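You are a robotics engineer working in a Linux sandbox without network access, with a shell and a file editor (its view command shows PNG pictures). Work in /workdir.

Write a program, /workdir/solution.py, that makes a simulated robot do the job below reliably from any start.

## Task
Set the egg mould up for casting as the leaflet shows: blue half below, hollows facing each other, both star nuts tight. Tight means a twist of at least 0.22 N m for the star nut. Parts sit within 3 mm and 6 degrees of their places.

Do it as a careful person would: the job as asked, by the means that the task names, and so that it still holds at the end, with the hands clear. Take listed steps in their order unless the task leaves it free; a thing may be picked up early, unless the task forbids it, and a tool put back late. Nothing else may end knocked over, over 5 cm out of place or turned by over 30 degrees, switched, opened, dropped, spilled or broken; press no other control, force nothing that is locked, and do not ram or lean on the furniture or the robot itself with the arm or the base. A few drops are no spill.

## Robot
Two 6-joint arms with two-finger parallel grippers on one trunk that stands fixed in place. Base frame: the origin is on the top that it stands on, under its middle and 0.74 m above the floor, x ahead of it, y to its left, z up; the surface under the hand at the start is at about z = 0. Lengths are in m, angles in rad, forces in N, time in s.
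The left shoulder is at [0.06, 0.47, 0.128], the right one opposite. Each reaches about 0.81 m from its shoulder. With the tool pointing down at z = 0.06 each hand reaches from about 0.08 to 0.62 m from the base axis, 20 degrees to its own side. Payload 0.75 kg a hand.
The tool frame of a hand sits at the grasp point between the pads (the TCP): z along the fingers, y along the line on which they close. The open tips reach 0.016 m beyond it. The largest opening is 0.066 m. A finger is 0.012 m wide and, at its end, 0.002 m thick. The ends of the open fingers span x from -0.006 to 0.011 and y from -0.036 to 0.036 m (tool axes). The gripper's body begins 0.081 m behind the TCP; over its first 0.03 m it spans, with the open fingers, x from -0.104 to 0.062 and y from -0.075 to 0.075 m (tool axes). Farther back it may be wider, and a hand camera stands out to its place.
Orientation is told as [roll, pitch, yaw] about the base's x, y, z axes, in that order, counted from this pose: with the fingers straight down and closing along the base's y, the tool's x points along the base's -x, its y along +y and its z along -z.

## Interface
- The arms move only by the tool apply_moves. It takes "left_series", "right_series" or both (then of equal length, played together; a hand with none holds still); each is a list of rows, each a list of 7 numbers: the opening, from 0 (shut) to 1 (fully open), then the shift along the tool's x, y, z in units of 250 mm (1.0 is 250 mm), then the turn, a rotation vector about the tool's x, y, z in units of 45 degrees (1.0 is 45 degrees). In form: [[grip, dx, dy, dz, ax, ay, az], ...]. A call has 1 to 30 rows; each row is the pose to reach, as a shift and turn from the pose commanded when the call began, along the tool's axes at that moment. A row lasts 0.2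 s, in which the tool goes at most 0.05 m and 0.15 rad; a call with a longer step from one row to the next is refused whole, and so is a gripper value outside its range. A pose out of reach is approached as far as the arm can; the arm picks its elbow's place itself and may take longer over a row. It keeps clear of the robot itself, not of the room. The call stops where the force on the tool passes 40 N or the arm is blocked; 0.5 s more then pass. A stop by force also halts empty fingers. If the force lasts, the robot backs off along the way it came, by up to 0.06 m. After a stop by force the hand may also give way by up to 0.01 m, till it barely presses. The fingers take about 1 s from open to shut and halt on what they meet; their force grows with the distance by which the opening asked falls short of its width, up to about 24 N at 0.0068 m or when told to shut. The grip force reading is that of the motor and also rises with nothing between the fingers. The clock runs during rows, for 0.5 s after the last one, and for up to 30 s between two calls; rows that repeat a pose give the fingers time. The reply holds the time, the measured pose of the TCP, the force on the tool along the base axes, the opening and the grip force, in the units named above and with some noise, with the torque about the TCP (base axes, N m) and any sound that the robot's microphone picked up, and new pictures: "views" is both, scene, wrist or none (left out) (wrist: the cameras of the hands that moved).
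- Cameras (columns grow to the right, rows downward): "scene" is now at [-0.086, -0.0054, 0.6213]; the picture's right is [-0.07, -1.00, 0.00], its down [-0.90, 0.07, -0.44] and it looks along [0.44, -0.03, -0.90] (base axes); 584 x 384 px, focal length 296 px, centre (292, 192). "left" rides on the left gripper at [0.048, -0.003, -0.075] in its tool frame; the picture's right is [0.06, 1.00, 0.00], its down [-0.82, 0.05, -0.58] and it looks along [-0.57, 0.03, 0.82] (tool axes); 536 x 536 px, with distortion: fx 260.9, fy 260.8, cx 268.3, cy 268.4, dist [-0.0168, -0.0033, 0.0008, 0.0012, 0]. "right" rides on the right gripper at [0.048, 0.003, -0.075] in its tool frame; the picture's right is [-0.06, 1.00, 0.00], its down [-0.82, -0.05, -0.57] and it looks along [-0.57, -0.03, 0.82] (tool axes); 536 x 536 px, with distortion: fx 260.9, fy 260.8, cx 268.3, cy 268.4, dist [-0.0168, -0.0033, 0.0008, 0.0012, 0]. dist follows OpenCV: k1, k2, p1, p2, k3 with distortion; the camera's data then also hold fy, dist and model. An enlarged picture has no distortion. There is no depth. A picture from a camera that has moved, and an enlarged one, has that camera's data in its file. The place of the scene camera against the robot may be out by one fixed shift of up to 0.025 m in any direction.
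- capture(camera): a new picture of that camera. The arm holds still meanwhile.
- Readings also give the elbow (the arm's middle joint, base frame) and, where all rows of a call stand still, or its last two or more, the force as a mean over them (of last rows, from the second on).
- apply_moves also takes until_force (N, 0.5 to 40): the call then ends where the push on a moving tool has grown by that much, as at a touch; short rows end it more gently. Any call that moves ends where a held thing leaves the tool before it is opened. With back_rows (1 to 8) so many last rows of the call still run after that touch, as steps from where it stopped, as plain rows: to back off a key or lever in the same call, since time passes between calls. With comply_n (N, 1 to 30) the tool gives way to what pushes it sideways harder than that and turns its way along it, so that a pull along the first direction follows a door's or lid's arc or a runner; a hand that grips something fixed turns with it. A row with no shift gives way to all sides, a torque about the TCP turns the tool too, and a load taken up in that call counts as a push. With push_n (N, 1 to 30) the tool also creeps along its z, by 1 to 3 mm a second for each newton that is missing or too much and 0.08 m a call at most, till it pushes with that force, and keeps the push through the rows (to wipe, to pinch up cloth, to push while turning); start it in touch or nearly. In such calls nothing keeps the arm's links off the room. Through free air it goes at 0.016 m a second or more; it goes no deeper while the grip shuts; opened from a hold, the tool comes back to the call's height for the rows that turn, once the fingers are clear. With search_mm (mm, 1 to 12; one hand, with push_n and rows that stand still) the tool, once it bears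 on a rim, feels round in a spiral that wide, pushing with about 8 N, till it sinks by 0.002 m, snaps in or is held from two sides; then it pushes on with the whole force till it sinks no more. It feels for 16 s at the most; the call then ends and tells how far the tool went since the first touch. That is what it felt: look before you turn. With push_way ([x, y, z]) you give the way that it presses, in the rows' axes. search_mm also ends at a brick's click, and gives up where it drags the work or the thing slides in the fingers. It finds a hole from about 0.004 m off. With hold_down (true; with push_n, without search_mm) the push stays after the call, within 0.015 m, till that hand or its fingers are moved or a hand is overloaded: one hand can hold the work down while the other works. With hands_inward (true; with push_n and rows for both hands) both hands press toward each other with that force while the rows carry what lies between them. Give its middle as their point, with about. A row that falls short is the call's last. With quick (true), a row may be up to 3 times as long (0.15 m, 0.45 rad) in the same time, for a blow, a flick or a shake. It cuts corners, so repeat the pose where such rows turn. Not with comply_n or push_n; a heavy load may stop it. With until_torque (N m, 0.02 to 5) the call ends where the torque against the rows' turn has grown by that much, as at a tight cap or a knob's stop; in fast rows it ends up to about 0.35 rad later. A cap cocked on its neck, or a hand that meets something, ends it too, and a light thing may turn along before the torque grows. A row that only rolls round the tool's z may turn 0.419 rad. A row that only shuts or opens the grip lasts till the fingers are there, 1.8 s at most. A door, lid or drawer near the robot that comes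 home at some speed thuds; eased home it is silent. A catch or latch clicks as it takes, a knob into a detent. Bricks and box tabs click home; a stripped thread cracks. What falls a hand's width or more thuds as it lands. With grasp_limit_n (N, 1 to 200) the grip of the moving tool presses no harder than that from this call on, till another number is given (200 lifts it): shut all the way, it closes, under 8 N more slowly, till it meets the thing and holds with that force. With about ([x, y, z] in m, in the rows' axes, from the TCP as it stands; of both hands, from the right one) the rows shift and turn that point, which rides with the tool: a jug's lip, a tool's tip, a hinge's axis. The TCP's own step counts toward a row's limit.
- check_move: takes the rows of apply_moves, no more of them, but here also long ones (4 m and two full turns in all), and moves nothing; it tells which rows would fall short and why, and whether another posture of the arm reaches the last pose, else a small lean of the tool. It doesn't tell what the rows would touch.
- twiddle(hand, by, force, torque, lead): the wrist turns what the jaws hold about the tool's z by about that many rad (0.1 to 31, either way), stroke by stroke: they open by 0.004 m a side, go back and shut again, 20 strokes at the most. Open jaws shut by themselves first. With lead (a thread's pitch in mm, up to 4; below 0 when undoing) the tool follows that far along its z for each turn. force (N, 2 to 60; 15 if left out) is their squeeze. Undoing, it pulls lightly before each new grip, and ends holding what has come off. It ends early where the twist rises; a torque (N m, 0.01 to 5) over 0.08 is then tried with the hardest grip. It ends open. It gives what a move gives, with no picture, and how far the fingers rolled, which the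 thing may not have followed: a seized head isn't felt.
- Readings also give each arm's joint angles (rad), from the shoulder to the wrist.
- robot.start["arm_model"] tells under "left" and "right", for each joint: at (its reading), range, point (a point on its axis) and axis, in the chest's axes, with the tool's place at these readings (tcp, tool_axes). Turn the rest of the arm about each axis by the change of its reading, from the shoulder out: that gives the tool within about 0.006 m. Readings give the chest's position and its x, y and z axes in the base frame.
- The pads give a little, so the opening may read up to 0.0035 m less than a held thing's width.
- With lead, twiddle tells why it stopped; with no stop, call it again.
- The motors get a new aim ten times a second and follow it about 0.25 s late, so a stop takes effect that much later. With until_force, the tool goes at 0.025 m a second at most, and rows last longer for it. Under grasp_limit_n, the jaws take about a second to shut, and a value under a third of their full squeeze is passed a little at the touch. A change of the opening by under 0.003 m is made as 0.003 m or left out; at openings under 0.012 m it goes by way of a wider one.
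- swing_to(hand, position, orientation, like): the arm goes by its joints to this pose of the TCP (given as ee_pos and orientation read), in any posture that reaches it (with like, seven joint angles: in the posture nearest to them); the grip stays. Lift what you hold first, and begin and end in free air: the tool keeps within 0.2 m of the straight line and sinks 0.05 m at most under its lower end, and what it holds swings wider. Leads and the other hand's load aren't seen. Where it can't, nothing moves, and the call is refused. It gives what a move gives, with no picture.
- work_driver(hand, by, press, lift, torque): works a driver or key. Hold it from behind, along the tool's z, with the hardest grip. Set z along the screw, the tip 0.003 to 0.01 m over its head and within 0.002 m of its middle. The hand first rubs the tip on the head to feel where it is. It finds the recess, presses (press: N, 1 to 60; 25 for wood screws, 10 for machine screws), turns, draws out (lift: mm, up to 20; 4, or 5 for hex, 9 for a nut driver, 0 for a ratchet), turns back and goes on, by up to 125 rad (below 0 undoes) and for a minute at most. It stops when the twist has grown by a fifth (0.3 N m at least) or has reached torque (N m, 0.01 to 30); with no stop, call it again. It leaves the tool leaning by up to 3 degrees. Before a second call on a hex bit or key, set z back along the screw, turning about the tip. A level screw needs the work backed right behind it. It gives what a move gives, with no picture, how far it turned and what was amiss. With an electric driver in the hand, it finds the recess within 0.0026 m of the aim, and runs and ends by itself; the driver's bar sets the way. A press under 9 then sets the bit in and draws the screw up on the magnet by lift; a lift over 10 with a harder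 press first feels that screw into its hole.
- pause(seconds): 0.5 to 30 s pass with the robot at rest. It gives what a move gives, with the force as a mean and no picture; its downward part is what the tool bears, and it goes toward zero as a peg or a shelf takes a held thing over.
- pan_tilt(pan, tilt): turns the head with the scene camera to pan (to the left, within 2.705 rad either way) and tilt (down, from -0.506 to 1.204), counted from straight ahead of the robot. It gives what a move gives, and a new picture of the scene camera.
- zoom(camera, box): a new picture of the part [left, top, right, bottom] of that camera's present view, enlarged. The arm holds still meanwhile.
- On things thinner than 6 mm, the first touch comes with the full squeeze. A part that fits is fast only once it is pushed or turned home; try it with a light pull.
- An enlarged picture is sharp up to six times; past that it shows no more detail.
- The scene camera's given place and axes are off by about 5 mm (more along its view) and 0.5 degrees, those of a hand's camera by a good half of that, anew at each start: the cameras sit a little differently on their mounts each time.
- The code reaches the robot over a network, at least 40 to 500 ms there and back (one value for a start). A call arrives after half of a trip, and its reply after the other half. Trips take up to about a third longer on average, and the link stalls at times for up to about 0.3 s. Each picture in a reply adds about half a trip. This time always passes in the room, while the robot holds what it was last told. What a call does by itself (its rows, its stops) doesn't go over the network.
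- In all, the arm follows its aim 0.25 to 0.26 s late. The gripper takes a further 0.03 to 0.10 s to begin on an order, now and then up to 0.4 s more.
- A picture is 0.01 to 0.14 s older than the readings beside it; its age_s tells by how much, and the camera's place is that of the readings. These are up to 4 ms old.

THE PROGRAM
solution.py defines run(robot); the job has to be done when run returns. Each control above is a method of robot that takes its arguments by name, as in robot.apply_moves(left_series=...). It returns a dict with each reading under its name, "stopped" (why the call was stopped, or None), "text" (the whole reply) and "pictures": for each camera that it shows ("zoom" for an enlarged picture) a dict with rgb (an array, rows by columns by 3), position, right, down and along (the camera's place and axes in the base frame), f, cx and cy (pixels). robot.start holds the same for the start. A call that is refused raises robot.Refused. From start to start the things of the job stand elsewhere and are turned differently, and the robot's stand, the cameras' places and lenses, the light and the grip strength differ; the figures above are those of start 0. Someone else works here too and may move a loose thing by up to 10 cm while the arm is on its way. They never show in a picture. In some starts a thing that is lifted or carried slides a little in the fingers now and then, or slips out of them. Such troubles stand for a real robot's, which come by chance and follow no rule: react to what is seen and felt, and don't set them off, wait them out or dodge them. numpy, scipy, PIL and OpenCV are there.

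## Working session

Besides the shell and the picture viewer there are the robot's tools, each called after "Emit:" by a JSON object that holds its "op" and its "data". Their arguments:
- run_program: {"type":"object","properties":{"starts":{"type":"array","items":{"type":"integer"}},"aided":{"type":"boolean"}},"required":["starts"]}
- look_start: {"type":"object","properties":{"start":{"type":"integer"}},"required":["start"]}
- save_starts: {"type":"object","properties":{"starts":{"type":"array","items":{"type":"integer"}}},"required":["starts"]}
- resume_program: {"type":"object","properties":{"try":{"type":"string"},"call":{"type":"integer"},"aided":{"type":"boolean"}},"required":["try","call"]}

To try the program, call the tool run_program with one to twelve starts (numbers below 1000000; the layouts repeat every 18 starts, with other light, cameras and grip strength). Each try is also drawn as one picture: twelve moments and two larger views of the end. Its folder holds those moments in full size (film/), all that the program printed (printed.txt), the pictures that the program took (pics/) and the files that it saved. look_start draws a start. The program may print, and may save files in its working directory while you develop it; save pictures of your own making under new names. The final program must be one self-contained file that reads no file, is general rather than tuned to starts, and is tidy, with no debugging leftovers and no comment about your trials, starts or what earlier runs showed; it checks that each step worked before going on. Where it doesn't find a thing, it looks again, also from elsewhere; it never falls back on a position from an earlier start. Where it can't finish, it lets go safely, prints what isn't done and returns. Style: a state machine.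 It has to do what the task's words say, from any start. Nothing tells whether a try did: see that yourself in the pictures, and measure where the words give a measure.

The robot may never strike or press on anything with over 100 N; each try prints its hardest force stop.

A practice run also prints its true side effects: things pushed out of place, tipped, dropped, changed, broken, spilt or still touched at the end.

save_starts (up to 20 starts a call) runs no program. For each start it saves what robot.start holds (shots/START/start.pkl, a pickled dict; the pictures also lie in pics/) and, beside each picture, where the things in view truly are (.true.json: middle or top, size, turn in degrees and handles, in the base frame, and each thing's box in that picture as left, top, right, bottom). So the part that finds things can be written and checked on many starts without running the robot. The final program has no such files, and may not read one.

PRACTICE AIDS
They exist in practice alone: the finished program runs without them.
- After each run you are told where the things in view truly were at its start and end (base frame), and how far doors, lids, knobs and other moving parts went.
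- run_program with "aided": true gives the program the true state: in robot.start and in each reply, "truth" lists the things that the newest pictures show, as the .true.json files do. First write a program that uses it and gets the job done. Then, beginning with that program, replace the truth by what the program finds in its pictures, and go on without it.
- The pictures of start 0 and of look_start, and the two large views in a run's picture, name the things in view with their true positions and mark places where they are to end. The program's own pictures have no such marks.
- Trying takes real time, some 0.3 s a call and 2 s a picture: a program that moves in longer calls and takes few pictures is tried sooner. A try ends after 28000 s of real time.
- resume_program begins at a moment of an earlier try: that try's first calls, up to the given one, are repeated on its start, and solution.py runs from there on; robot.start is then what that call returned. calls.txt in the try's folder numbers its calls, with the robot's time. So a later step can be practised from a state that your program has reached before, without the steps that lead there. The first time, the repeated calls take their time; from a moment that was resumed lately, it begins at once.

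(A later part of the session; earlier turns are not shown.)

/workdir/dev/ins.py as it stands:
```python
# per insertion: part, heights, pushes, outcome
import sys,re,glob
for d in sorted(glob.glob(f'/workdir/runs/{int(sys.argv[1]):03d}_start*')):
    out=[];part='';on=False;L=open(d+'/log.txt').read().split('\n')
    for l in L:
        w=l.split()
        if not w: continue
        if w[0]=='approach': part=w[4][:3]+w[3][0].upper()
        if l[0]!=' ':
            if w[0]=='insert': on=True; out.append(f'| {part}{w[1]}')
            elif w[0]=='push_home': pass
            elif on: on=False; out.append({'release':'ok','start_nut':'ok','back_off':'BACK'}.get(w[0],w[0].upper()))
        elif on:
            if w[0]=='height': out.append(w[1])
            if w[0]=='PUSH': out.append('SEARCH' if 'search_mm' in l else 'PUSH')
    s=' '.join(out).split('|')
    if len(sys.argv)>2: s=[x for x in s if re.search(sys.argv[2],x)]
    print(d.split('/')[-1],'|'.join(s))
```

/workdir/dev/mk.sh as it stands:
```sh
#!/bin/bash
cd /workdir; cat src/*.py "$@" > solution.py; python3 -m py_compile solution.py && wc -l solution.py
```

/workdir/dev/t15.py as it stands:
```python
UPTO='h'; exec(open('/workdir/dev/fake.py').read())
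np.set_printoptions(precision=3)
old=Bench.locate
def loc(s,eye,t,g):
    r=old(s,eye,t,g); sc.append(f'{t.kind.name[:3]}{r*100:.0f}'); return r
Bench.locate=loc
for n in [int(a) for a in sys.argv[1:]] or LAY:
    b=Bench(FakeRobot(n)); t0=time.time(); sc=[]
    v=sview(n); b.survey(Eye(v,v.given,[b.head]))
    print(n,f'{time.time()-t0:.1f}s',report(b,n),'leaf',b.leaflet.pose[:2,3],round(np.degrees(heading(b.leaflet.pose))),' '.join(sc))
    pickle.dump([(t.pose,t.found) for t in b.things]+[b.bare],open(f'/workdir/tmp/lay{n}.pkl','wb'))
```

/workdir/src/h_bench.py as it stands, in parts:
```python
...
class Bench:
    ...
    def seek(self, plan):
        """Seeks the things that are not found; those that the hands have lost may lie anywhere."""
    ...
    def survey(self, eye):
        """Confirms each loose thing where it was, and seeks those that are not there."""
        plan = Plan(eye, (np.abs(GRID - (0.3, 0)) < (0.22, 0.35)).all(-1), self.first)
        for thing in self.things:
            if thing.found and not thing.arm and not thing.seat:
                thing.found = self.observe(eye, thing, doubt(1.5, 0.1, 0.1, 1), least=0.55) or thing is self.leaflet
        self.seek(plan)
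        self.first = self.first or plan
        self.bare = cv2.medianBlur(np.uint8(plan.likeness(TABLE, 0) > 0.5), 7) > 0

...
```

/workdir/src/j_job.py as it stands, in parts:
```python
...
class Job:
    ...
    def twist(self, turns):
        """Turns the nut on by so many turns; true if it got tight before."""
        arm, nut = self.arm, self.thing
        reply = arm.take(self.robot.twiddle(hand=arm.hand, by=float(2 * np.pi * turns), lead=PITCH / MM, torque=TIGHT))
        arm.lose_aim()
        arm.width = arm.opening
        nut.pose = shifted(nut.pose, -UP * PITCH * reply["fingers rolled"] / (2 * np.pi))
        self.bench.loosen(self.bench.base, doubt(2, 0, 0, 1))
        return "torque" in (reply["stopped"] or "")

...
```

View /workdir/tmp/a.png

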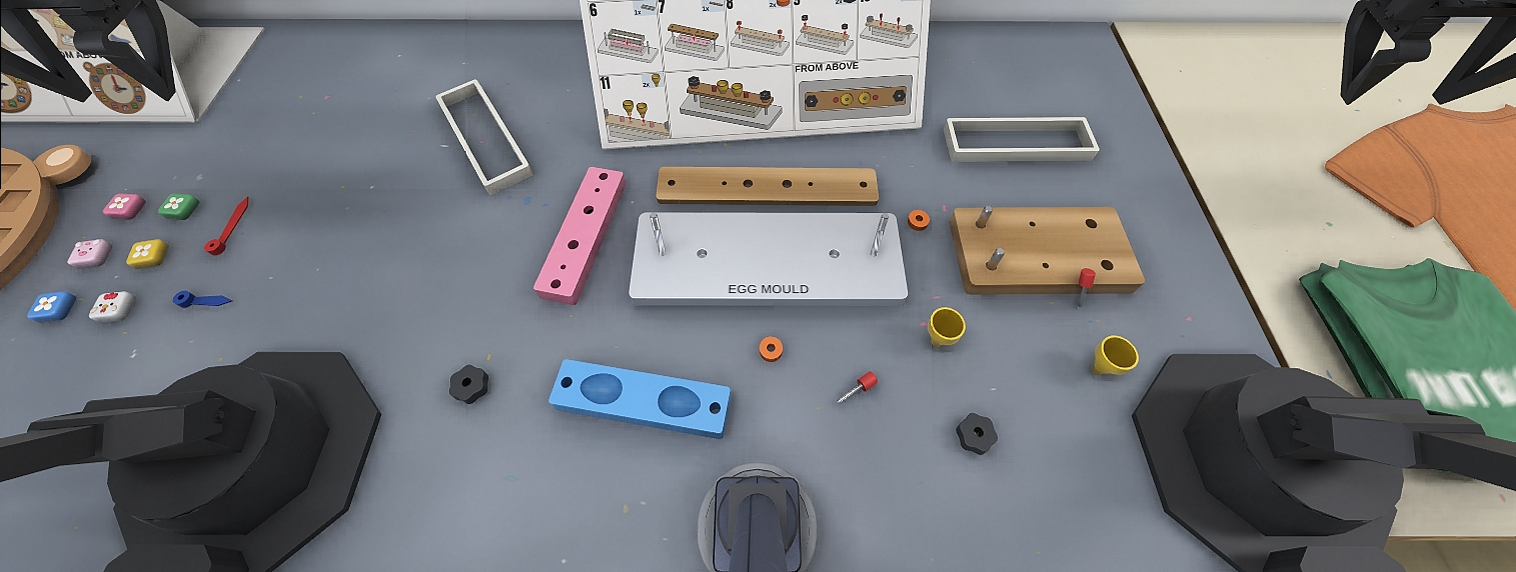

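```bash
cd /workdir && python3 - <<'E'
p='src/h_bench.py'; s=open(p).read()
s=s.replace('''        self.seek(plan)
        self.first = self.first or plan
''','''        if self.first is None:      # the first time, things are sought as they are laid out before any other way
            self.seek(plan)
            self.first = plan
        self.seek(plan)
''')
open(p,'w').write(s)
E
(timeout 550 python3 dev/t15.py 9 1 3 4 > tmp/o1.txt 2>&1 & timeout 550 python3 dev/t15.py 5 6 13 > tmp/o2.txt 2>&1 & timeout 550 python3 dev/t15.py 15 16 17 > tmp/o3.txt 2>&1 ; wait); cat tmp/o[123].txt; dev/mk.sh dev/log.py; nproc
```

```text
9 45.7s scale 0.9992 rms 0.4 core pin off 4.0mm 12 0; leaf [ 0.48  -0.007] -85 blu90 pin91 bas82 lea70 pin89 cla92 jac80 jac78 gui62 gui60 spo79 spo78 spa78 spa77 sta80 sta76 cor67 cor0 cor63
1 50.4s scale 1.0002 rms 0.4 leaf [ 0.551 -0.016] -90 blu89 pin93 bas82 lea69 pin89 cla80 jac77 jac76 gui60 gui59 spo88 spo83 spa81 spa79 sta81 sta72 cor64 cor60
3 38.1s scale 0.9996 rms 0.3 leaf [0.516 0.022] -86 blu87 pin91 bas85 lea62 pin85 cla90 jac82 jac79 gui57 gui54 spo80 spo67 spa81 spa75 sta77 sta77 cor64 cor64
4 19.5s scale 1.0014 rms 0.5 leaf [ 0.549 -0.011] -90 blu87 pin92 bas84 lea72 pin89 cla93 jac76 jac73 gui64 gui62 spo80 spo74 spa78 spa77 sta76 sta76 cor68 cor58
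5 40.3s scale 1.0006 rms 0.6 core pin off 4.4mm 1 0; leaf [ 0.546 -0.041] -90 blu90 pin89 bas82 lea71 pin89 cla89 jac76 jac73 gui59 gui59 spo75 spo74 spa77 spa77 sta82 sta81 cor64 cor62
6 45.1s scale 1.0002 rms 0.3 leaf [0.487 0.052] -87 blu91 pin90 bas87 lea71 pin90 cla92 jac82 jac76 gui63 gui62 spo77 spo70 spa80 spa79 sta75 sta71 cor63 cor61
13 47.2s scale 0.9998 rms 0.5 leaf [0.498 0.001] -87 blu78 pin91 bas84 lea71 pin91 cla91 jac79 jac78 gui61 gui60 spo70 spo66 spa77 spa77 sta79 sta78 cor58 cor57
15 55.2s scale 1.0007 rms 0.4 leaf [ 0.554 -0.109] -92 blu92 pin92 bas84 lea69 pin90 cla91 jac78 jac76 gui63 gui59 spo82 spo81 spa80 spa80 sta77 sta72 cor60 cor61
16 54.2s scale 1.0001 rms 0.4 leaf [ 0.543 -0.12 ] -90 blu89 pin92 bas84 lea44 pin89 cla93 jac78 jac75 gui65 gui63 spo82 spo74 spa82 spa81 sta80 sta71 cor71 cor59
17 32.1s scale 0.9998 rms 0.5 leaf [ 0.544 -0.019] -94 blu89 pin91 bas84 lea72 pin89 cla91 jac74 jac73 gui61 gui60 spo81 spo70 spa77 spa76 sta77 sta74 cor63 cor55
2152 solution.py
2
```

Emit:
{"op": "run_program", "data": {"starts": [126,129,130,135]}}

```text
start 126: the program ran to its end; ended at 1842 s after 826 calls; force stops 0; side effects: none; picture: runs/020_start126/film.png
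truly, at the start (base frame, m): lower mould half middle [0.22, 0.339, 0.011], turned -154.0 degrees; upper mould half middle [0.284, 0.201, 0.011], turned 14.0 degrees; clamp plate middle [0.43, -0.019, 0.005], turned -91.0 degrees; guide pin middle [0.281, -0.234, 0.03], turned -90.0 degrees; mould jacket middle [0.489, 0.295, 0.011], turned 0.0 degrees; spacer middle [0.171, -0.001, 0.005], turned -167.0 degrees; core pin middle [0.203, -0.063, 0.007], turned 72.0 degrees; pouring spout middle [0.183, -0.176, 0.025], turned -179.0 degrees; guide pin middle [0.335, -0.234, 0.03], turned -90.0 degrees; mould jacket middle [0.446, -0.356, 0.011], turned 90.0 degrees; spacer middle [0.091, -0.03, 0.005], turned 174.0 degrees; core pin middle [0.173, -0.281, 0.007], turned -112.0 degrees; pouring spout middle [0.371, -0.455, 0.025], turned 31.0 degrees; star nut middle [0.187, 0.117, 0.009], turned 19.0 degrees; star nut middle [0.091, -0.156, 0.009], turned -68.0 degrees; long clock hand middle [0.371, 0.623, 0.005], turned -90.0 degrees
truly, at the end (base frame, m): clamp plate middle [0.319, -0.012, 0.069], turned -89.0 degrees; mould jacket middle [0.319, -0.012, 0.052], turned -89.0 degrees; spacer middle [0.318, 0.106, 0.078], turned 51.0 degrees; core pin middle [0.318, 0.041, 0.067], turned 117.0 degrees; pouring spout middle [0.32, -0.035, 0.083], turned 15.0 degrees; mould jacket middle [0.32, -0.012, 0.031], turned -89.0 degrees; spacer middle [0.321, -0.129, 0.078], turned 158.0 degrees; core pin middle [0.32, -0.065, 0.067], turned 107.0 degrees; pouring spout middle [0.319, 0.013, 0.083], turned -28.0 degrees; star nut middle [0.318, 0.106, 0.091], turned -21.0 degrees; star nut middle [0.321, -0.13, 0.091], turned -89.0 degrees; short clock hand middle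 [0.273, 0.602, 0.005], turned -90.0 degrees; pin block middle [0.307, -0.302, 0.012], turned -90.0 degrees; long clock hand middle [0.371, 0.623, 0.005], turned -90.0 degrees; folded green t-shirt middle [0.203, -0.695, 0.031], turned -89.0 degrees; folded green t-shirt middle [0.213, -0.691, 0.01], turned -91.0 degrees
#72 approach: the blue half is not where it was
#350 withdraw: the star nut is not where it was
#639 back_off: the core pin does not go in
#695 the core pin is not in its place
#702 descend: the fingers did not get round the core pin
#718 descend: the core pin is not where it was
#826 The mould is set up.

start 129: the program ran to its end; ended at 2728 s after 1301 calls; force stops 0; side effects: none; picture: runs/020_start129/film.png
truly, at the start (base frame, m): lower mould half middle [0.304, 0.245, 0.011], turned -68.0 degrees; upper mould half middle [0.113, 0.194, 0.011], turned -3.0 degrees; clamp plate middle [0.432, 0.014, 0.005], turned -85.0 degrees; guide pin middle [0.281, -0.234, 0.03], turned -90.0 degrees; mould jacket middle [0.519, 0.351, 0.011], turned -126.0 degrees; spacer middle [0.084, -0.211, 0.005], turned 105.0 degrees; core pin middle [0.258, -0.442, 0.007], turned -134.0 degrees; pouring spout middle [0.24, -0.33, 0.025], turned -13.0 degrees; guide pin middle [0.335, -0.234, 0.03], turned -90.0 degrees; mould jacket middle [0.562, -0.286, 0.011], turned -179.0 degrees; spacer middle [0.194, -0.201, 0.005], turned -168.0 degrees; core pin middle [0.042, -0.278, 0.007], turned -57.0 degrees; pouring spout middle [0.503, -0.415, 0.025], turned -39.0 degrees; star nut middle [0.343, 0.418, 0.009], turned 138.0 degrees; star nut middle [0.138, -0.155, 0.009], turned -99.0 degrees; long clock hand middle [0.371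, 0.623, 0.005], turned -90.0 degrees
truly, at the end (base frame, m): upper mould half middle [0.312, -0.008, 0.053], turned -94.0 degrees; clamp plate middle [0.312, -0.008, 0.069], turned -94.0 degrees; mould jacket middle [0.312, -0.008, 0.052], turned 86.0 degrees; spacer middle [0.305, -0.127, 0.078], turned 173.0 degrees; core pin middle [0.308, -0.06, 0.067], turned 39.0 degrees; pouring spout middle [0.315, 0.017, 0.083], turned -47.0 degrees; mould jacket middle [0.313, -0.008, 0.031], turned -94.0 degrees; spacer middle [0.321, 0.109, 0.078], turned -28.0 degrees; core pin middle [0.316, 0.045, 0.067], turned 62.0 degrees; pouring spout middle [0.311, -0.031, 0.083], turned 31.0 degrees; star nut middle [0.32, 0.109, 0.091], turned 82.0 degrees; star nut middle [0.304, -0.126, 0.091], turned 123.0 degrees; short clock hand middle [0.273, 0.602, 0.005], turned -90.0 degrees; pin block middle [0.308, -0.304, 0.012], turned -90.0 degrees; long clock hand middle [0.371, 0.623, 0.005], turned -90.0 degrees; folded green t-shirt middle [0.203, -0.695, 0.031], turned -89.0 degrees
#618 descend: the fingers did not get round the core pin
#710 back_off: the core pin does not go in
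#829 back_off: the core pin does not go in
#890 the core pin is not in its place
#893 approach: the core pin is not where it was
#1082 back_off: the core pin does not go in
#1135 withdraw: the core pin is not where it was
#1147 the core pin is not in its place
#1150 approach: the core pin is not where it was
#1301 The mould is set up.

start 130: the program ran to its end; ended at 1578 s after 738 calls; force stops 0; side effects: none; picture: runs/020_start130/film.png
truly, at the start (base frame, m): lower mould half middle [0.514, 0.337, 0.011], turned 101.0 degrees; upper mould half middle [0.324, 0.356, 0.011], turned -100.0 degrees; clamp plate middle [0.453, -0.104, 0.005], turned 74.0 degrees; guide pin middle [0.281, -0.234, 0.03], turned -90.0 degrees; mould jacket middle [0.426, 0.338, 0.011], turned -93.0 degrees; spacer middle [0.142, -0.023, 0.005], turned -104.0 degrees; core pin middle [0.31, -0.185, 0.007], turned 86.0 degrees; pouring spout middle [0.299, -0.458, 0.025], turned -123.0 degrees; guide pin middle [0.335, -0.234, 0.03], turned -90.0 degrees; mould jacket middle [0.539, -0.398, 0.011], turned -111.0 degrees; spacer middle [0.212, -0.107, 0.005], turned -169.0 degrees; core pin middle [0.219, -0.221, 0.007], turned 11.0 degrees; pouring spout middle [0.143, -0.331, 0.025], turned 92.0 degrees; star nut middle [0.128, 0.226, 0.009], turned 50.0 degrees; star nut middle [0.158, -0.155, 0.009], turned 67.0 degrees; mould base middle [0.323, -0.012, 0.049], turned -90.0 degrees
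truly, at the end (base frame, m): clamp plate middle [0.32, -0.024, 0.069], turned -95.0 degrees; mould jacket middle [0.321, -0.025, 0.052], turned -95.0 degrees; spacer middle [0.33, 0.093, 0.078], turned -75.0 degrees; core pin middle [0.316, -0.077, 0.067], turned 4.0 degrees; pouring spout middle [0.323, 0.001, 0.083], turned -157.0 degrees; mould jacket middle [0.321, -0.024, 0.031], turned 85.0 degrees; spacer middle [0.311, -0.141, 0.078], turned -179.0 degrees; core pin middle [0.325, 0.028, 0.067], turned 50.0 degrees; pouring spout middle [0.319, -0.047, 0.083], turned -78.0 degrees; star nut middle [0.329, 0.094, 0.091], turned 111.0 degrees; star nut middle [0.311, -0.142, 0.091], turned -29.0 degrees; short clock hand middle [0.273, 0.602, 0.005], turned -90.0 degrees; pin block middle [0.307, -0.303, 0.012], turned -90.0 degrees; long clock hand middle [0.371, 0.623, 0.005], turned -90.0 degrees; folded green t-shirt middle [0.203, -0.695, 0.031], turned -89.0 degrees; hen hour tile middle [0.263, 0.693, 0.007], turned -83.0 degrees
#72 approach: the blue half is not where it was
#172 grasp: the right arm was stopped: stopped in row 6 (right hand): the held thing left the tool; the commanded pose is now the measured one
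#299 sight: the right arm was stopped: stopped in row 5 (right hand): the arm was blocked; the commanded pose is now the measured one
#738 The mould is set up.

start 135: the program ran to its end; ended at 721 s after 447 calls; force stops 0; side effects: none; picture: runs/020_start135/film.png
truly, at the start (base frame, m): lower mould half middle [0.115, 0.113, 0.011], turned -100.0 degrees; upper mould half middle [0.306, 0.202, 0.011], turned -12.0 degrees; clamp plate middle [0.377, -0.012, 0.005], turned -90.0 degrees; guide pin middle [0.256, -0.257, 0.03], turned -89.0 degrees; mould jacket middle [0.455, 0.357, 0.011], turned 35.0 degrees; spacer middle [0.168, -0.014, 0.005], turned -144.0 degrees; core pin middle [0.229, -0.352, 0.021], turned 86.0 degrees; pouring spout middle [0.148, -0.349, 0.025], turned 38.0 degrees; guide pin middle [0.31, -0.256, 0.03], turned -89.0 degrees; mould jacket middle [0.449, -0.34, 0.011], turned -89.0 degrees; spacer middle [0.328, -0.192, 0.005], turned -106.0 degrees; core pin middle [0.126, -0.098, 0.007], turned 34.0 degrees; pouring spout middle [0.177, -0.189, 0.025], turned 1.0 degrees; star nut middle [0.129, 0.286, 0.009], turned -109.0 degrees; star nut middle [0.083, -0.209, 0.009], turned 10.0 degrees; pin block middle [0.284, -0.325, 0.012], turned -89.0 degrees
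truly, at the end (base frame, m): upper mould half middle [0.273, -0.012, 0.053], turned -90.0 degrees; clamp plate middle [0.273, -0.012, 0.069], turned -90.0 degrees; mould jacket middle [0.274, -0.013, 0.052], turned -90.0 degrees; spacer middle [0.272, 0.106, 0.079], turned 52.0 degrees; core pin middle [0.23, -0.352, 0.021], turned 86.0 degrees; pouring spout middle [0.148, -0.349, 0.025], turned 38.0 degrees; mould jacket middle [0.273, -0.011, 0.031], turned -90.0 degrees; spacer middle [0.273, -0.129, 0.079], turned -45.0 degrees; core pin middle [0.126, -0.098, 0.007], turned 34.0 degrees; pouring spout middle [0.177, -0.189, 0.025], turned 1.0 degrees; star nut middle [0.273, 0.106, 0.096], turned 46.0 degrees; star nut middle [0.273, -0.13, 0.096], turned 92.0 degrees; mould base middle [0.273, -0.012, 0.049], turned -90.0 degrees; leaflet middle [0.551, 0.0, 0.133], turned -85.0 degrees; pin block middle [0.284, -0.325, 0.012], turned -89.0 degrees; folded green t-shirt middle [0.153, -0.695, 0.031], turned -89.0 degrees
#245 the clamp plate is not in its place
#348 carry_over: the right arm was stopped: stopped in row 5 (right hand): the held thing left the tool; the commanded pose is now the measured one
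#414 withdraw: 1.0015151515151515 is not a number from 0 to 1
#414 recover: 1.0015151515151515 is not a number from 0 to 1
#414 recover: 1.0015151515151515 is not a number from 0 to 1
#414 recover: 1.0015151515151515 is not a number from 0 to 1
#414 recover: 1.0015151515151515 is not a number from 0 to 1
#414 recover: 1.0015151515151515 is not a number from 0 to 1
#414 recover: 1.0015151515151515 is not a number from 0 to 1
#414 recover: 1.0015151515151515 is not a number from 0 to 1
#414 recover: 1.0015151515151515 is not a number from 0 to 1
#414 recover: 1.0015151515151515 is not a number from 0 to 1
#414 recover: 1.0015151515151515 is not a number from 0 to 1
#414 recover: 1.0015151515151515 is not a number from 0 to 1
#414 recover: 1.0015151515151515 is not a number from 0 to 1
#414 recover: 1.0015151515151515 is not a number from 0 to 1
#414 recover: 1.0015151515151515 is not a number from 0 to 1
#414 recover: 1.0015151515151515 is not a number from 0 to 1
#414 recover: 1.0015151515151515 is not a number from 0 to 1
#414 recover: 1.0015151515151515 is not a number from 0 to 1
#414 recover: 1.0015151515151515 is not a number from 0 to 1
#414 recover: 1.0015151515151515 is not a number from 0 to 1
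#414 recover: 1.0015151515151515 is not a number from 0 to 1
#414 recover: 1.0015151515151515 is not a number from 0 to 1
#414 recover: 1.0015151515151515 is not a number from 0 to 1
#414 recover: 1.0015151515151515 is not a number from 0 to 1
#414 recover: 1.0015151515151515 is not a number from 0 to 1
#414 recover: 1.0015151515151515 is not a number from 0 to 1
#414 recover: 1.0015151515151515 is not a number from 0 to 1
#414 recover: 1.0015151515151515 is not a number from 0 to 1
#414 recover: 1.0015151515151515 is not a number from 0 to 1
#414 recover: 1.0015151515151515 is not a number from 0 to 1
#414 recover: 1.0015151515151515 is not a number from 0 to 1
#414 recover: 1.0015151515151515 is not a number from 0 to 1
#414 leave: 1.0015151515151515 is not a number from 0 to 1
#414 Not done: a star nut is not tight.
#414 Not done: a star nut is not tight.
#414 Not done: a core pin is not in its place.
#414 Not done: a core pin is not in its place.
#414 Not done: a spout is not in its place.
#414 Not done: a spout is not in its place.
```

```bash
cd /workdir && sed -i 's|        arm.width = arm.opening$|        arm.width = min(arm.opening, FULL_OPENING)|' src/j_job.py && grep -n "FULL_OPENING)" src/j_job.py; cat dev/lg.sh; python3 dev/ins.py 20 core; grep -n "twiddle" runs/020_start135/log.txt | cut -c1-420
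```

```text
189:        arm.width = min(arm.opening, FULL_OPENING)
458:            arm.fingers(FULL_OPENING)
#!/bin/bash
# usage: lg.sh RUN START [from-regex] [lines]
d=$(ls -d /workdir/runs/$(printf %03d $1)_start$2*|head -1)
awk '/^survey/{s=1;print;next} /^[a-z]/{s=0} !(s&&/ ok /){print}' $d/log.txt | sed -n "/${3:-.}/,\$p" | head -${4:-60} | sed 's/  */ /g; s/\[ /[/g' | cut -c1-${5:-130}
020_start126 
020_start129 
020_start130 
020_start135 
778:    twiddle {'hand': 'right', 'by': 12.566370614359172, 'lead': 1.25, 'torque': 0.3} {'_contact_force': [-0.6, -0.9, -0.4], '_moment': [-0.06, 0.0, 0.01], '_opening': 0.0519, 'fingers rolled': 12.566, 'strokes': 5}
829:    twiddle {'hand': 'left', 'by': 12.566370614359172, 'lead': 1.25, 'torque': 0.3} {'_contact_force': [1.1, -2.7, 0.6], '_moment': [0.06, -0.02, 0.01], '_opening': 0.0661, 'fingers rolled': 12.566, 'strokes': 5}
```

```bash
cd /workdir && awk '/^approach.*core/{f=1} f' runs/020_start126/log.txt | grep -v "^    v[0-9]* \(base\|clamp\|jacket\|star\|spacer\|pink\|blue\|guide\|pin block\|spout\)" | cut -c1-190 | head -230
```

```text
approach #505 t1287 right core pin seat lean 44 [ 171.5 -277.7    7.0]
    anchor True 3 [7.1 6.5 8.3][-1.4  0.9  0.1]
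    v145 core pin ok s0.63 n78 u1.0 [ 0.1  0.4 -0.4][-0.2 -0.6  0.9]
descend #508 t1299
      line [ -5.8  -6.1 -30.6][-0.1  0.2  1.4] left [ 0.2  1.0 -0.3][-0.1 -0.2 -0.0]
    v146 core pin ok s0.69 n81 u1.4 [ 0.5 -0.2 -0.9][-0.1 -0.3  0.1]
      line [  0.3  -0.1 -24.7][-0.2 -0.4 -0.3] left [ 0.5 -1.2  0.5][-0.1 -0.1  0.1]
    v147 core pin ok s0.70 n87 u1.4 [ 0.3 -0.6 -0.8][ 0.1  0.2 -0.2]
      line [ 0.6 -2.0  0.6][-0.0 -0.0 -0.1] left [ 0.6 -1.5  0.6][ 0.0 -0.0 -0.1]
      line [ 0.6 -1.5  0.6][ 0.0 -0.0 -0.1] left [ 0.7 -1.5  0.5][ 0.1 -0.1 -0.1]
      line [ 0.7 -1.5  0.5][ 0.1 -0.1 -0.1] left [ 0.5 -0.2 -0.3][-0.1 -0.1  0.0]
grasp #515 t1309
      fingers 0 -> 12.3 moved [0.0 0.1 0.0][0.0 0.0 0.0]
      line [ 0.0  0.0 45.0][0.0 0.0 0.0] left [-0.5  0.7  0.1][ 0.3 -0.2 -0.0]
    v148 held core pin ok s0.74 n60 u0.7 [-0.1  0.3  0.9][-0.4  0.2  0.2]
carry_over #518 t1313
sight #520 t1320
    v149 held core pin ok s0.91 n58 u0.8 [-0.1 -0.1  0.6][-0.0  0.4  0.0]
    anchor True 9 [ 1.5 -3.8 -4.6][0.8 1.3 0.4]
align #521 t1320
      line [  0.5  -0.3 -13.6][0.7 0.6 1.4] left [ 0.1  0.0 -0.6][ 0.2  0.1 -0.1]
    v150 held core pin ok s0.92 n58 u0.8 [-0.3 -0.1  0.8][ 0.0  0.2 -0.0]
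      line [-0.3 -0.5 -5.1][ 0.2  0.0 -0.3] left [-0.2  0.1 -1.5][0.1 0.2 0.1]
    v151 held core pin ok s0.93 n58 u0.7 [-0.3  0.0  0.8][-0.0  0.1  0.0]
      line [-0.2  0.0 -2.8][0.0 0.1 0.0] left [ 0.3 -0.6 -0.7][-0.1 -0.1  0.1]
    v152 held core pin ok s0.93 n58 u0.5 [-0.2 -0.0  0.6][ 0.0 -0.0 -0.0]
      line [-0.0 -0.7 -0.5][-0.1 -0.1  0.1] left [ 0.3 -0.5 -0.3][ 0.1 -0.1  0.1]
    v153 held core pin ok s0.92 n58 u0.6 [-0.3 -0.0  0.7][ 0.0 -0.0 -0.0]
insert #529 t1331
      line [  0.3  -0.6 -12.4][ 0.1 -0.2  0.1] left [-0.5 -0.2 -0.2][-0.1 -0.1  0.4] press
      height 22.2
push_home #530 t1334
      line [ -0.5  -0.2 -16.0][-0.1 -0.1  0.4] left [-0.7  1.0 -0.2][-0.1 -0.0  0.4] press
      height 6.4
push_home #531 t1336
      line [ -0.7   1.0 -13.3][-0.1 -0.0  0.4] left [-1.0  0.4 -5.6][-0.2  0.6  0.2] press
      height -1.3
release #532 t1338
      fingers 28 -> 28.4 moved [0.1 0.1 0.1][ 0.5  0.1 -0.3]
withdraw #534 t1340
      line [ 0.0  0.0 35.0][0.0 0.0 0.0] left [1.0 1.1 1.3][ 0.0 -0.1  0.1]
    v154 core pin ok s0.72 n44 u1.6 [ 1.2  0.4 -0.5][0.0 0.1 0.0]
inspect #536 t1342
    v155 core pin ok s0.78 n43 u0.8 [-0.2  0.4 -0.1][ 0.0  0.2 -0.0]
approach #539 t1350 right core pin relay lean 3 [200.9 -60.0   6.9]
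    anchor True 12 [ 1.0  3.2 -0.9][-0.6 -0.3  0.5]
    v156 core pin ok s0.67 n84 u0.9 [-0.6  1.3 -0.2][ 0.1  0.2 -0.6]
descend #542 t1360
      line [ -0.1   2.7 -18.8][-0.8 -0.6 -2.1] left [-1.4  1.1 -1.5][-0.0  0.4  0.1]
    v157 core pin ok s0.66 n87 u0.8 [-0.1 -0.2 -0.2][0.1 0.2 0.2]
      line [-1.3  0.8 -3.3][0.0 0.6 0.2] left [ 0.2  0.4 -0.6][-0.1  0.1  0.2]
      line [  0.2   0.4 -22.6][-0.1  0.1  0.2] left [-0.6  0.1 -0.1][-0.0  0.2 -0.1]
    v158 core pin ok s0.57 n92 u1.9 [ 0.7  0.0 -1.1][0.1 0.3 0.0]
grasp #547 t1368
      fingers 0 -> 12.6 moved [0.1 0.4 0.3][0.1 0.0 0.0]
      line [ 0.0  0.0 45.0][0.0 0.0 0.0] left [-0.2 -0.5 -0.4][0.2 0.1 0.0]
    v159 held core pin ok s0.81 n64 u1.3 [ 0.3  0.7 -0.8][0.1 2.0 1.1]
carry_over #550 t1372
put_down #552 t1380
    v160 held core pin ok s0.75 n59 u1.0 [-0.5  0.1  1.1][ 0.0 -0.0  0.2]
    anchor False 6 [0.0 0.0 0.0][0.0 0.0 0.0]
      line [ -0.5   1.2 -35.7][ 0.1  0.1 -0.1] left [-0.1  1.3 -0.2][-0.1  0.1  0.0]
      line [ -0.1   1.3 -11.2][-0.1  0.1  0.0] left [-0.8 -0.8 -3.7][-0.3  0.1  0.1]
release #555 t1384
      fingers 28 -> 27.6 moved [0.3 0.1 0.0][ 0.1 -0.1  0.0]
withdraw #557 t1387
      line [ 0.0  0.0 35.0][0.0 0.0 0.0] left [0.5 0.4 1.2][ 0.1 -0.1 -0.2]
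    anchor True 7 [ 2.0 -0.0  0.4][-0.1 -0.1  0.3]
    v162 core pin ok s0.76 n84 u0.9 [-0.7  0.1 -1.2][0.4 0.2 0.0]
approach #559 t1388 left core pin seat lean 45 [172.8  -7.6   7.0]
    CHECK 30 ["row 30 (row 30: the arm would meet the robot's body; short by 0.029 m and 0.035 rad; no clear posture reaches the last pose from here; it does with the tool turned by [-0.209,
approach #561 t1395 right core pin seat lean 45 [172.8  -7.6   7.0]
    CHECK 23 ["row 23 (row 23: the arm would meet the robot's body; short by 0.013 m and 0.0 rad; another posture of the arm reaches the last pose)"]
approach #562 t1395 left core pin seat lean 45 [172.8  -7.6   7.0]
    anchor True 7 [10.1 -1.1 -0.2][0.3 1.5 0.8]
    v163 core pin ok s0.74 n71 u0.5 [ 0.1  0.0 -0.2][-0.0 -0.1  0.8]
descend #565 t1405
      line [  5.9   3.9 -23.0][ 1.3 -0.8  2.0] left [-0.1 -0.4  0.5][ 0.2 -0.3 -0.2]
    v164 core pin ok s0.69 n62 u0.8 [-0.4 -0.2  0.0][-0.1 -0.2 -0.1]
      line [ -0.2  -0.2 -23.1][ 0.2 -0.3 -0.1] left [ 2.6  0.9 -0.7][ 0.2 -0.3  0.2]
    v165 core pin ok s0.64 n46 u0.6 [-0.2  0.0  0.2][-0.1 -0.2 -0.1]
      line [ 2.5  1.1 -0.3][ 0.3 -0.5  0.3] left [-0.3 -0.0 -0.8][ 0.1 -0.1  0.1]
grasp #570 t1414
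      fingers 0 -> 12.3 moved [ 0.0 -0.1  0.1][0.0 0.0 0.0]
      line [ 0.0  0.0 45.0][0.0 0.0 0.0] left [ 0.5 -0.6  1.6][-0.1 -0.2  0.0]
    v166 held core pin ok s0.76 n24 u2.8 [ 2.8 -0.1 -2.7][0.2 2.2 0.1]
carry_over #573 t1418
sight #575 t1425
    JUMP from s0.84
    v167 held core pin ok s0.89 n27 u1.3 [ 3.9 -0.0 -4.7][-0.2  1.9 -0.1]
    anchor True 10 [-4.1  1.6  3.6][-0.5 -0.6 -0.0]
    v167 core pin ok s0.75 n23 u0.5 [-0.3 -0.0 -0.0][ 0.0  0.1 -0.0]
align #576 t1425
      line [  2.4   3.9 -19.3][0.5 2.7 0.1] left [-0.1 -0.6 -1.5][ 0.1 -0.1  0.0]
    v168 held core pin ok s0.91 n26 u1.0 [ 1.5 -0.2 -2.7][-0.0  0.1  0.0]
    v168 core pin ok s0.73 n32 u0.4 [-0.1 -0.1  0.0][0.1 0.0 0.0]
      line [-0.1 -0.7 -7.2][-0.1 -0.1  0.2] left [ 0.9 -0.2 -1.4][ 0.2 -0.2  0.2]
      line [ 0.9 -0.2 -1.4][ 0.2 -0.2  0.2] left [ 0.4 -0.5 -1.7][-0.0  0.1  0.0]
    v169 held core pin ok s0.94 n26 u0.8 [ 1.0 -0.1 -1.8][-0.0  0.0  0.0]
    v169 core pin ok s0.70 n34 u0.4 [-0.1  0.0  0.0][0.1 0.0 0.0]
      line [ 0.3 -0.4 -3.2][0.0 0.1 0.1] left [ 0.5  0.1 -1.9][0.2 0.1 0.1]
    v170 held core pin ok s0.90 n26 u0.6 [ 0.5 -0.1 -1.0][ 0.0 -0.0  0.0]
    v170 core pin ok s0.70 n36 u0.3 [-0.1  0.1 -0.1][ 0.1  0.0 -0.0]
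      line [ 0.9  0.1 -2.3][ 0.2 -0.0  0.1] left [ 0.5  1.2 -2.3][ 0.5 -0.1  0.1]
      line [ 0.5  1.2 -2.3][ 0.5 -0.1  0.1] left [-0.7 -0.2  0.6][-0.1  0.1 -0.1]
      line [-0.7 -0.2  0.6][-0.1  0.1 -0.1] left [-0.5  0.5  0.6][ 0.1 -0.0  0.1]
    v171 held core pin ok s0.93 n26 u0.7 [ 0.6 -0.1 -1.1][0.1 0.0 0.1]
    v171 core pin ok s0.69 n33 u0.3 [-0.1 -0.0 -0.0][0.1 0.0 0.0]
insert #587 t1440
      line [ -0.6   0.4 -11.7][-0.0  0.0  0.2] left [-1.5  0.3 -3.9][0.1 0.8 0.2] press
      height 26.0
back_off #588 t1442
      line [-1.5  0.3 24.1][0.1 0.8 0.2] left [-0.2  0.3 -0.3][-0.0  0.0  0.2]
sight #589 t1444
    v172 held core pin ok s0.88 n26 u1.4 [ 0.3  0.0 -1.0][-0.1 -0.4 -0.0]
    v172 core pin ok s0.74 n27 u0.8 [-0.2 -0.2  0.2][ 0.1  0.1 -0.0]
align #590 t1444
      line [  1.3  -0.3 -10.4][ 0.0 -0.2  0.1] left [-0.3  0.3  0.0][ 0.1  0.1 -0.0]
    v173 held core pin ok s0.88 n27 u1.1 [ 0.0  0.1 -0.5][-0.1 -0.4 -0.0]
    v173 core pin ok s0.74 n28 u0.3 [-0.0 -0.1  0.0][0.1 0.0 0.0]
      line [-0.2  0.6 -5.0][ 0.3 -0.3  0.0] left [-0.3  0.1  0.1][-0.0  0.0  0.1]
    v174 held core pin ok s0.89 n26 u1.0 [ 0.1 -0.0 -0.7][ 0.0 -0.3  0.0]
    v174 core pin ok s0.77 n29 u0.4 [-0.1 -0.1 -0.1][0.1 0.1 0.0]
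insert #594 t1449
      line [ -0.2   0.2 -12.9][-0.1 -0.2  0.2] left [-0.1  0.9 -3.7][0.0 0.2 0.1] press
      height 25.7
back_off #595 t1452
      line [-0.1  0.9 24.3][0.0 0.2 0.1] left [-0.0  0.3 -0.4][ 0.0 -0.1 -0.1]
sight #596 t1454
    v175 held core pin ok s0.87 n27 u1.0 [-0.2  0.0 -0.2][ 0.0 -0.4  0.0]
    v175 core pin ok s0.72 n22 u0.5 [-0.2 -0.1  0.1][ 0.0  0.0 -0.0]
align #597 t1454
      line [ -3.4   0.7 -10.4][ 0.0 -0.2 -0.1] left [ 0.2  0.8 -0.5][-0.1 -0.1  0.1]
      line [ 0.2  0.8 -0.5][-0.1 -0.1  0.1] left [-0.2  0.6 -0.3][ 0.1  0.0 -0.0]
    v176 held core pin ok s0.90 n26 u0.7 [ 0.2 -0.1 -0.7][ 0.0 -0.2  0.0]
    v176 core pin ok s0.76 n32 u0.4 [-0.1  0.1 -0.1][ 0.1 -0.0  0.0]
      line [-0.5  0.3 -5.3][ 0.1 -0.0 -0.0] left [-1.3  0.5 -1.2][-0.1  0.3  0.1]
      line [-1.3  0.5 -1.2][-0.1  0.3  0.1] left [-0.8 -0.4 -1.5][ 0.1  0.4 -0.2]
      line [-0.8 -0.4 -1.5][ 0.1  0.4 -0.2] left [-0.7  0.1 -1.5][ 0.1  0.1 -0.0]
    v177 held core pin ok s0.91 n26 u0.9 [ 0.4 -0.1 -0.9][ 0.0 -0.2  0.0]
    v177 core pin ok s0.70 n34 u0.6 [-0.2  0.0 -0.2][ 0.1 -0.0 -0.0]
insert #604 t1464
      line [ -0.5   0.2 -14.5][ 0.1 -0.0 -0.0] left [ -5.8   0.6 -11.8][0.6 1.5 0.3] press
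      height 34.1
back_off #605 t1466
      line [-5.8  0.6 16.2][0.6 1.5 0.3] left [0.2 0.9 1.4][-0.1  0.1  0.3]
sight #606 t1468
    JUMP from s0.52
    v178 held core pin ok s0.76 n33 u2.4 [-3.6  0.3 -4.2][ 0.0 -8.2 -0.7]
    v178 core pin ok s0.72 n33 u0.3 [ 0.0 -0.1 -0.0][ 0.1 -0.0  0.0]
align #607 t1468
      line [ 5.6  0.4 -9.3][ 0.4 -8.1  0.1] left [1.1 1.4 2.2][ 0.2 -0.2 -0.0]
      line [1.1 1.4 2.2][ 0.2 -0.2 -0.0] left [1.2 0.9 1.7][-0.1 -0.1 -0.0]
      line [1.2 0.9 1.7][-0.1 -0.1 -0.0] left [1.1 0.3 1.3][-0.1 -0.1 -0.2]
      line [1.1 0.3 1.3][-0.1 -0.1 -0.2] left [ 0.4 -0.8 -0.2][-0.0  0.0  0.3]
    v179 held core pin ok s0.67 n32 u0.4 [ 0.5  0.1 -0.9][ 0.0 -0.0 -0.1]
      line [ 0.9  0.6 -6.4][ 0.1 -0.0  0.5] left [ 0.4  0.1 -0.3][ 0.0  0.1 -0.0]
    v180 held core pin ok s0.74 n31 u1.0 [ 0.3  0.2 -0.6][-0.2 -0.0 -0.3]
insert #614 t1478
      line [  0.6  -0.1 -13.8][ 0.2  0.1 -0.1] left [ 1.6  0.6 -2.6][0.1 0.2 0.0] press
      height 24.6
push_home #615 t1481
      line [  1.6   0.6 -16.0][0.1 0.2 0.0] left [ -1.3   1.2 -14.1][0.1 1.3 1.0] press
      height 22.9
    PUSH {'push_n': 10, 'search_mm': 4} {'_contact_force': [-2.2, 3.3, 8.1], '_moment': [0.13, -0.22, 0.07], '_opening': 0.0126, 'the  tool went since the first touch': [-0.0014, 0.0041, -0.
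      height 20.7
back_off #617 t1500
      line [-0.8 -3.1 29.5][0.9 1.0 4.4] left [ 1.0 -2.4  1.5][-0.8 -0.9 -0.7]
sight #618 t1502
    v181 held core pin ok s0.75 n31 u1.0 [ 0.8  0.1 -1.6][-0.0 -0.1 -0.1]
align #619 t1502
      line [-6.8 -1.9 -9.1][-0.8 -0.9 -0.8] left [-1.2  0.9  1.7][ 0.1 -0.1 -0.3]
      line [-1.2  0.9  1.7][ 0.1 -0.1 -0.3] left [0.7 1.2 1.0][-0.3  0.0  0.4]
      line [0.7 1.2 1.0][-0.3  0.0  0.4] left [ 0.5 -1.0 -0.0][-0.1 -0.1  0.1]
      line [ 0.5 -1.0 -0.0][-0.1 -0.1  0.1] left [-0.5 -1.2 -0.1][-0.3  0.3 -0.2]
    v182 held core pin ok s0.76 n31 u0.9 [ 0.6  0.1 -1.2][-0.1  0.0 -0.2]
    v182 core pin ok s0.78 n26 u2.3 [-1.0 -0.2 -0.5][ 0.0 -0.0 -0.0]
      line [ 0.5 -0.8 -5.3][-0.3  0.2 -0.2] left [ 0.8 -0.1 -0.7][-0.1 -0.1  0.2]
      line [ 0.8 -0.1 -0.7][-0.1 -0.1  0.2] left [ 0.6  0.3 -1.2][-0.1 -0.2  0.3]
      line [ 0.6  0.3 -1.2][-0.1 -0.2  0.3] left [ 0.1 -0.6 -0.1][-0.3 -0.1 -0.0]
      line [ 0.1 -0.6 -0.1][-0.3 -0.1 -0.0] left [-0.1  0.9  0.4][0.2 0.1 0.0]
    v183 held core pin ok s0.78 n31 u0.7 [ 0.5  0.0 -0.9][ 0.0  0.1 -0.1]
    v183 core pin ok s0.78 n32 u2.1 [-1.0 -0.2 -0.4][ 0.1 -0.1 -0.0]
      line [-0.1  0.9 -1.0][ 0.2 -0.0  0.0] left [-0.1  0.8 -1.0][ 0.2 -0.0  0.0]
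      line [-0.1  0.8 -1.0][ 0.2 -0.0  0.0] left [-0.1  0.7 -1.0][ 0.0 -0.0 -0.0]
    v184 held core pin ok s0.79 n31 u0.6 [ 0.5  0.0 -0.8][-0.0  0.0 -0.1]
    v184 core pin ok s0.76 n31 u1.9 [-0.9 -0.1 -0.4][ 0.1 -0.1 -0.0]
      line [-0.0  1.0 -1.2][ 0.0  0.0 -0.0] left [-0.3  1.0 -1.1][0.1 0.0 0.1]
      line [-0.3  1.0 -1.1][0.1 0.0 0.1] left [-0.3  1.0 -1.1][0.2 0.1 0.1]
      line [-0.3  1.0 -1.1][0.2 0.1 0.1] left [-0.2  0.7 -1.0][0.1 0.2 0.3]
      line [-0.2  0.7 -1.0][0.1 0.2 0.3] left [-0.1  0.1 -1.4][0.0 0.2 0.0]
    v185 held core pin ok s0.79 n31 u0.5 [ 0.3  0.1 -0.6][-0.0 -0.0 -0.1]
    v185 core pin ok s0.77 n31 u1.8 [-0.8 -0.0 -0.4][ 0.1 -0.1 -0.0]
insert #637 t1528
      line [  0.1   0.2 -13.3][ 0.0  0.2 -0.1] left [ -3.6   0.3 -10.8][0.4 1.3 0.1] press
      height 33.0
back_off #638 t1530
      line [-3.6  0.3 17.2][0.4 1.3 0.1] left [ 1.1 -0.9  0.5][-0.2 -0.2 -0.1]
  EXC Trouble('the core pin does not go in')
  PRINT back_off: the core pin does not go in
recover #639 t1532
      fingers 0 -> 12.6 moved [ 0.1 -0.1  0.1][-0.1 -0.0 -0.1]
      line [ 0.0  0.0 55.0][0.0 0.0 0.0] left [-0.3  0.9  0.3][ 0.0 -0.0 -0.2]
survey #641 t1535
    v186 leaflet ok s0.96 n53 u3.3 [-2.9  2.1  3.0][-0.2 -0.2 -0.3]
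inspect #649 t1543
    v187 core pin ok s0.77 n44 u1.5 [ 0.3 -0.7  0.3][0.0 0.1 0.0]
reroute #651 t1546
carry_over #651 t1546
put_down #653 t1554
    JUMP from s0.56
    v188 held core pin ok s0.68 n37 u1.9 [-2.9  0.5 -3.1][-0.1 -7.0 -0.4]
    anchor True 6 [-0.8  1.0 -2.7][-0.2  0.0  0.3]
      line [  0.8   1.3 -36.0][ 0.4  7.1 -0.4] left [-1.7 -2.7  0.1][-0.3  0.2 -0.2]
      line [ -1.7  -2.7 -10.9][-0.3  0.2 -0.2] left [ 0.2  0.8 -1.7][ 0.1  0.2 -0.2]
release #656 t1558
      fingers 28 -> 27.7 moved [ 0.2 -0.4  0.0][-0.1 -0.0  0.0]
withdraw #658 t1561
      line [ 0.0  0.0 35.0][0.0 0.0 0.0] left [-0.7 -0.4  0.1][-0.1  0.2  0.0]
    v189 core pin ok s0.51 n67 u1.0 [-3.6 -0.5 -0.2][-1.4  0.1 -1.6]
approach #660 t1563 left core pin seat lean 5 [161.6   0.4  16.0]
    anchor True 7 [-2.9 -8.1  0.7][ 0.5 -0.2 -0.7]
    v190 core pin ok s0.52 n82 u2.0 [ 1.2 -0.1 -3.4][ 0.2 -0.2  0.3]
descend #663 t1570
      line [  7.3   0.3 -26.6][ 0.8 -0.5  1.0] left [-0.5 -0.1  0.2][0.0 0.1 0.1]
    anchor True 7 [-0.3 -1.2  3.7][ 1.8  0.1 -0.1]
    v191 core pin ok s0.60 n85 u0.7 [-0.4 -0.1 -1.0][-0.0 -0.8  0.0]
      line [ -4.5  -0.3 -11.5][ 0.0 -2.3  0.2] left [-0.6 -1.8  0.5][-0.1  0.1 -0.2]
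      line [-0.6 -1.8  0.5][-0.1  0.1 -0.2] left [ 0.0 -0.2 -0.2][-0.0 -0.1  0.1]
      line [  0.0  -0.2 -22.2][-0.0 -0.1  0.1] left [ 0.2 -0.4 -0.1][ 0.1  0.1 -0.1]
```

```bash
cd /workdir && cat dev/vm.py; python3 dev/vm.py 20:126 4 0.75 300,300,800,900 153 166 167 171 174 177 178 180
```

```text
# usage: vm.py RUN[:start] COLS SCALE [crop x0,y0,x1,y1] ids
import sys; exec(open('/workdir/dev/util.py').read())
d=rundir(sys.argv[1]); cols=int(sys.argv[2]); sc=float(sys.argv[3]); a=sys.argv[4:]; crop=None
if ',' in a[0]: crop=[int(x) for x in a[0].split(',')]; a=a[1:]
ims=[]
for k in a:
    im=cv2.imread(f'{d}/v{int(k):03d}.jpg')[...,::-1]
    if crop: im=im[crop[1]:crop[3],crop[0]:crop[2]]
    im=cv2.resize(im,None,fx=sc,fy=sc,interpolation=cv2.INTER_AREA); cv2.putText(im,k,(4,16),0,.6,(255,0,255),2); ims.append(im)
tile(ims,cols)
```

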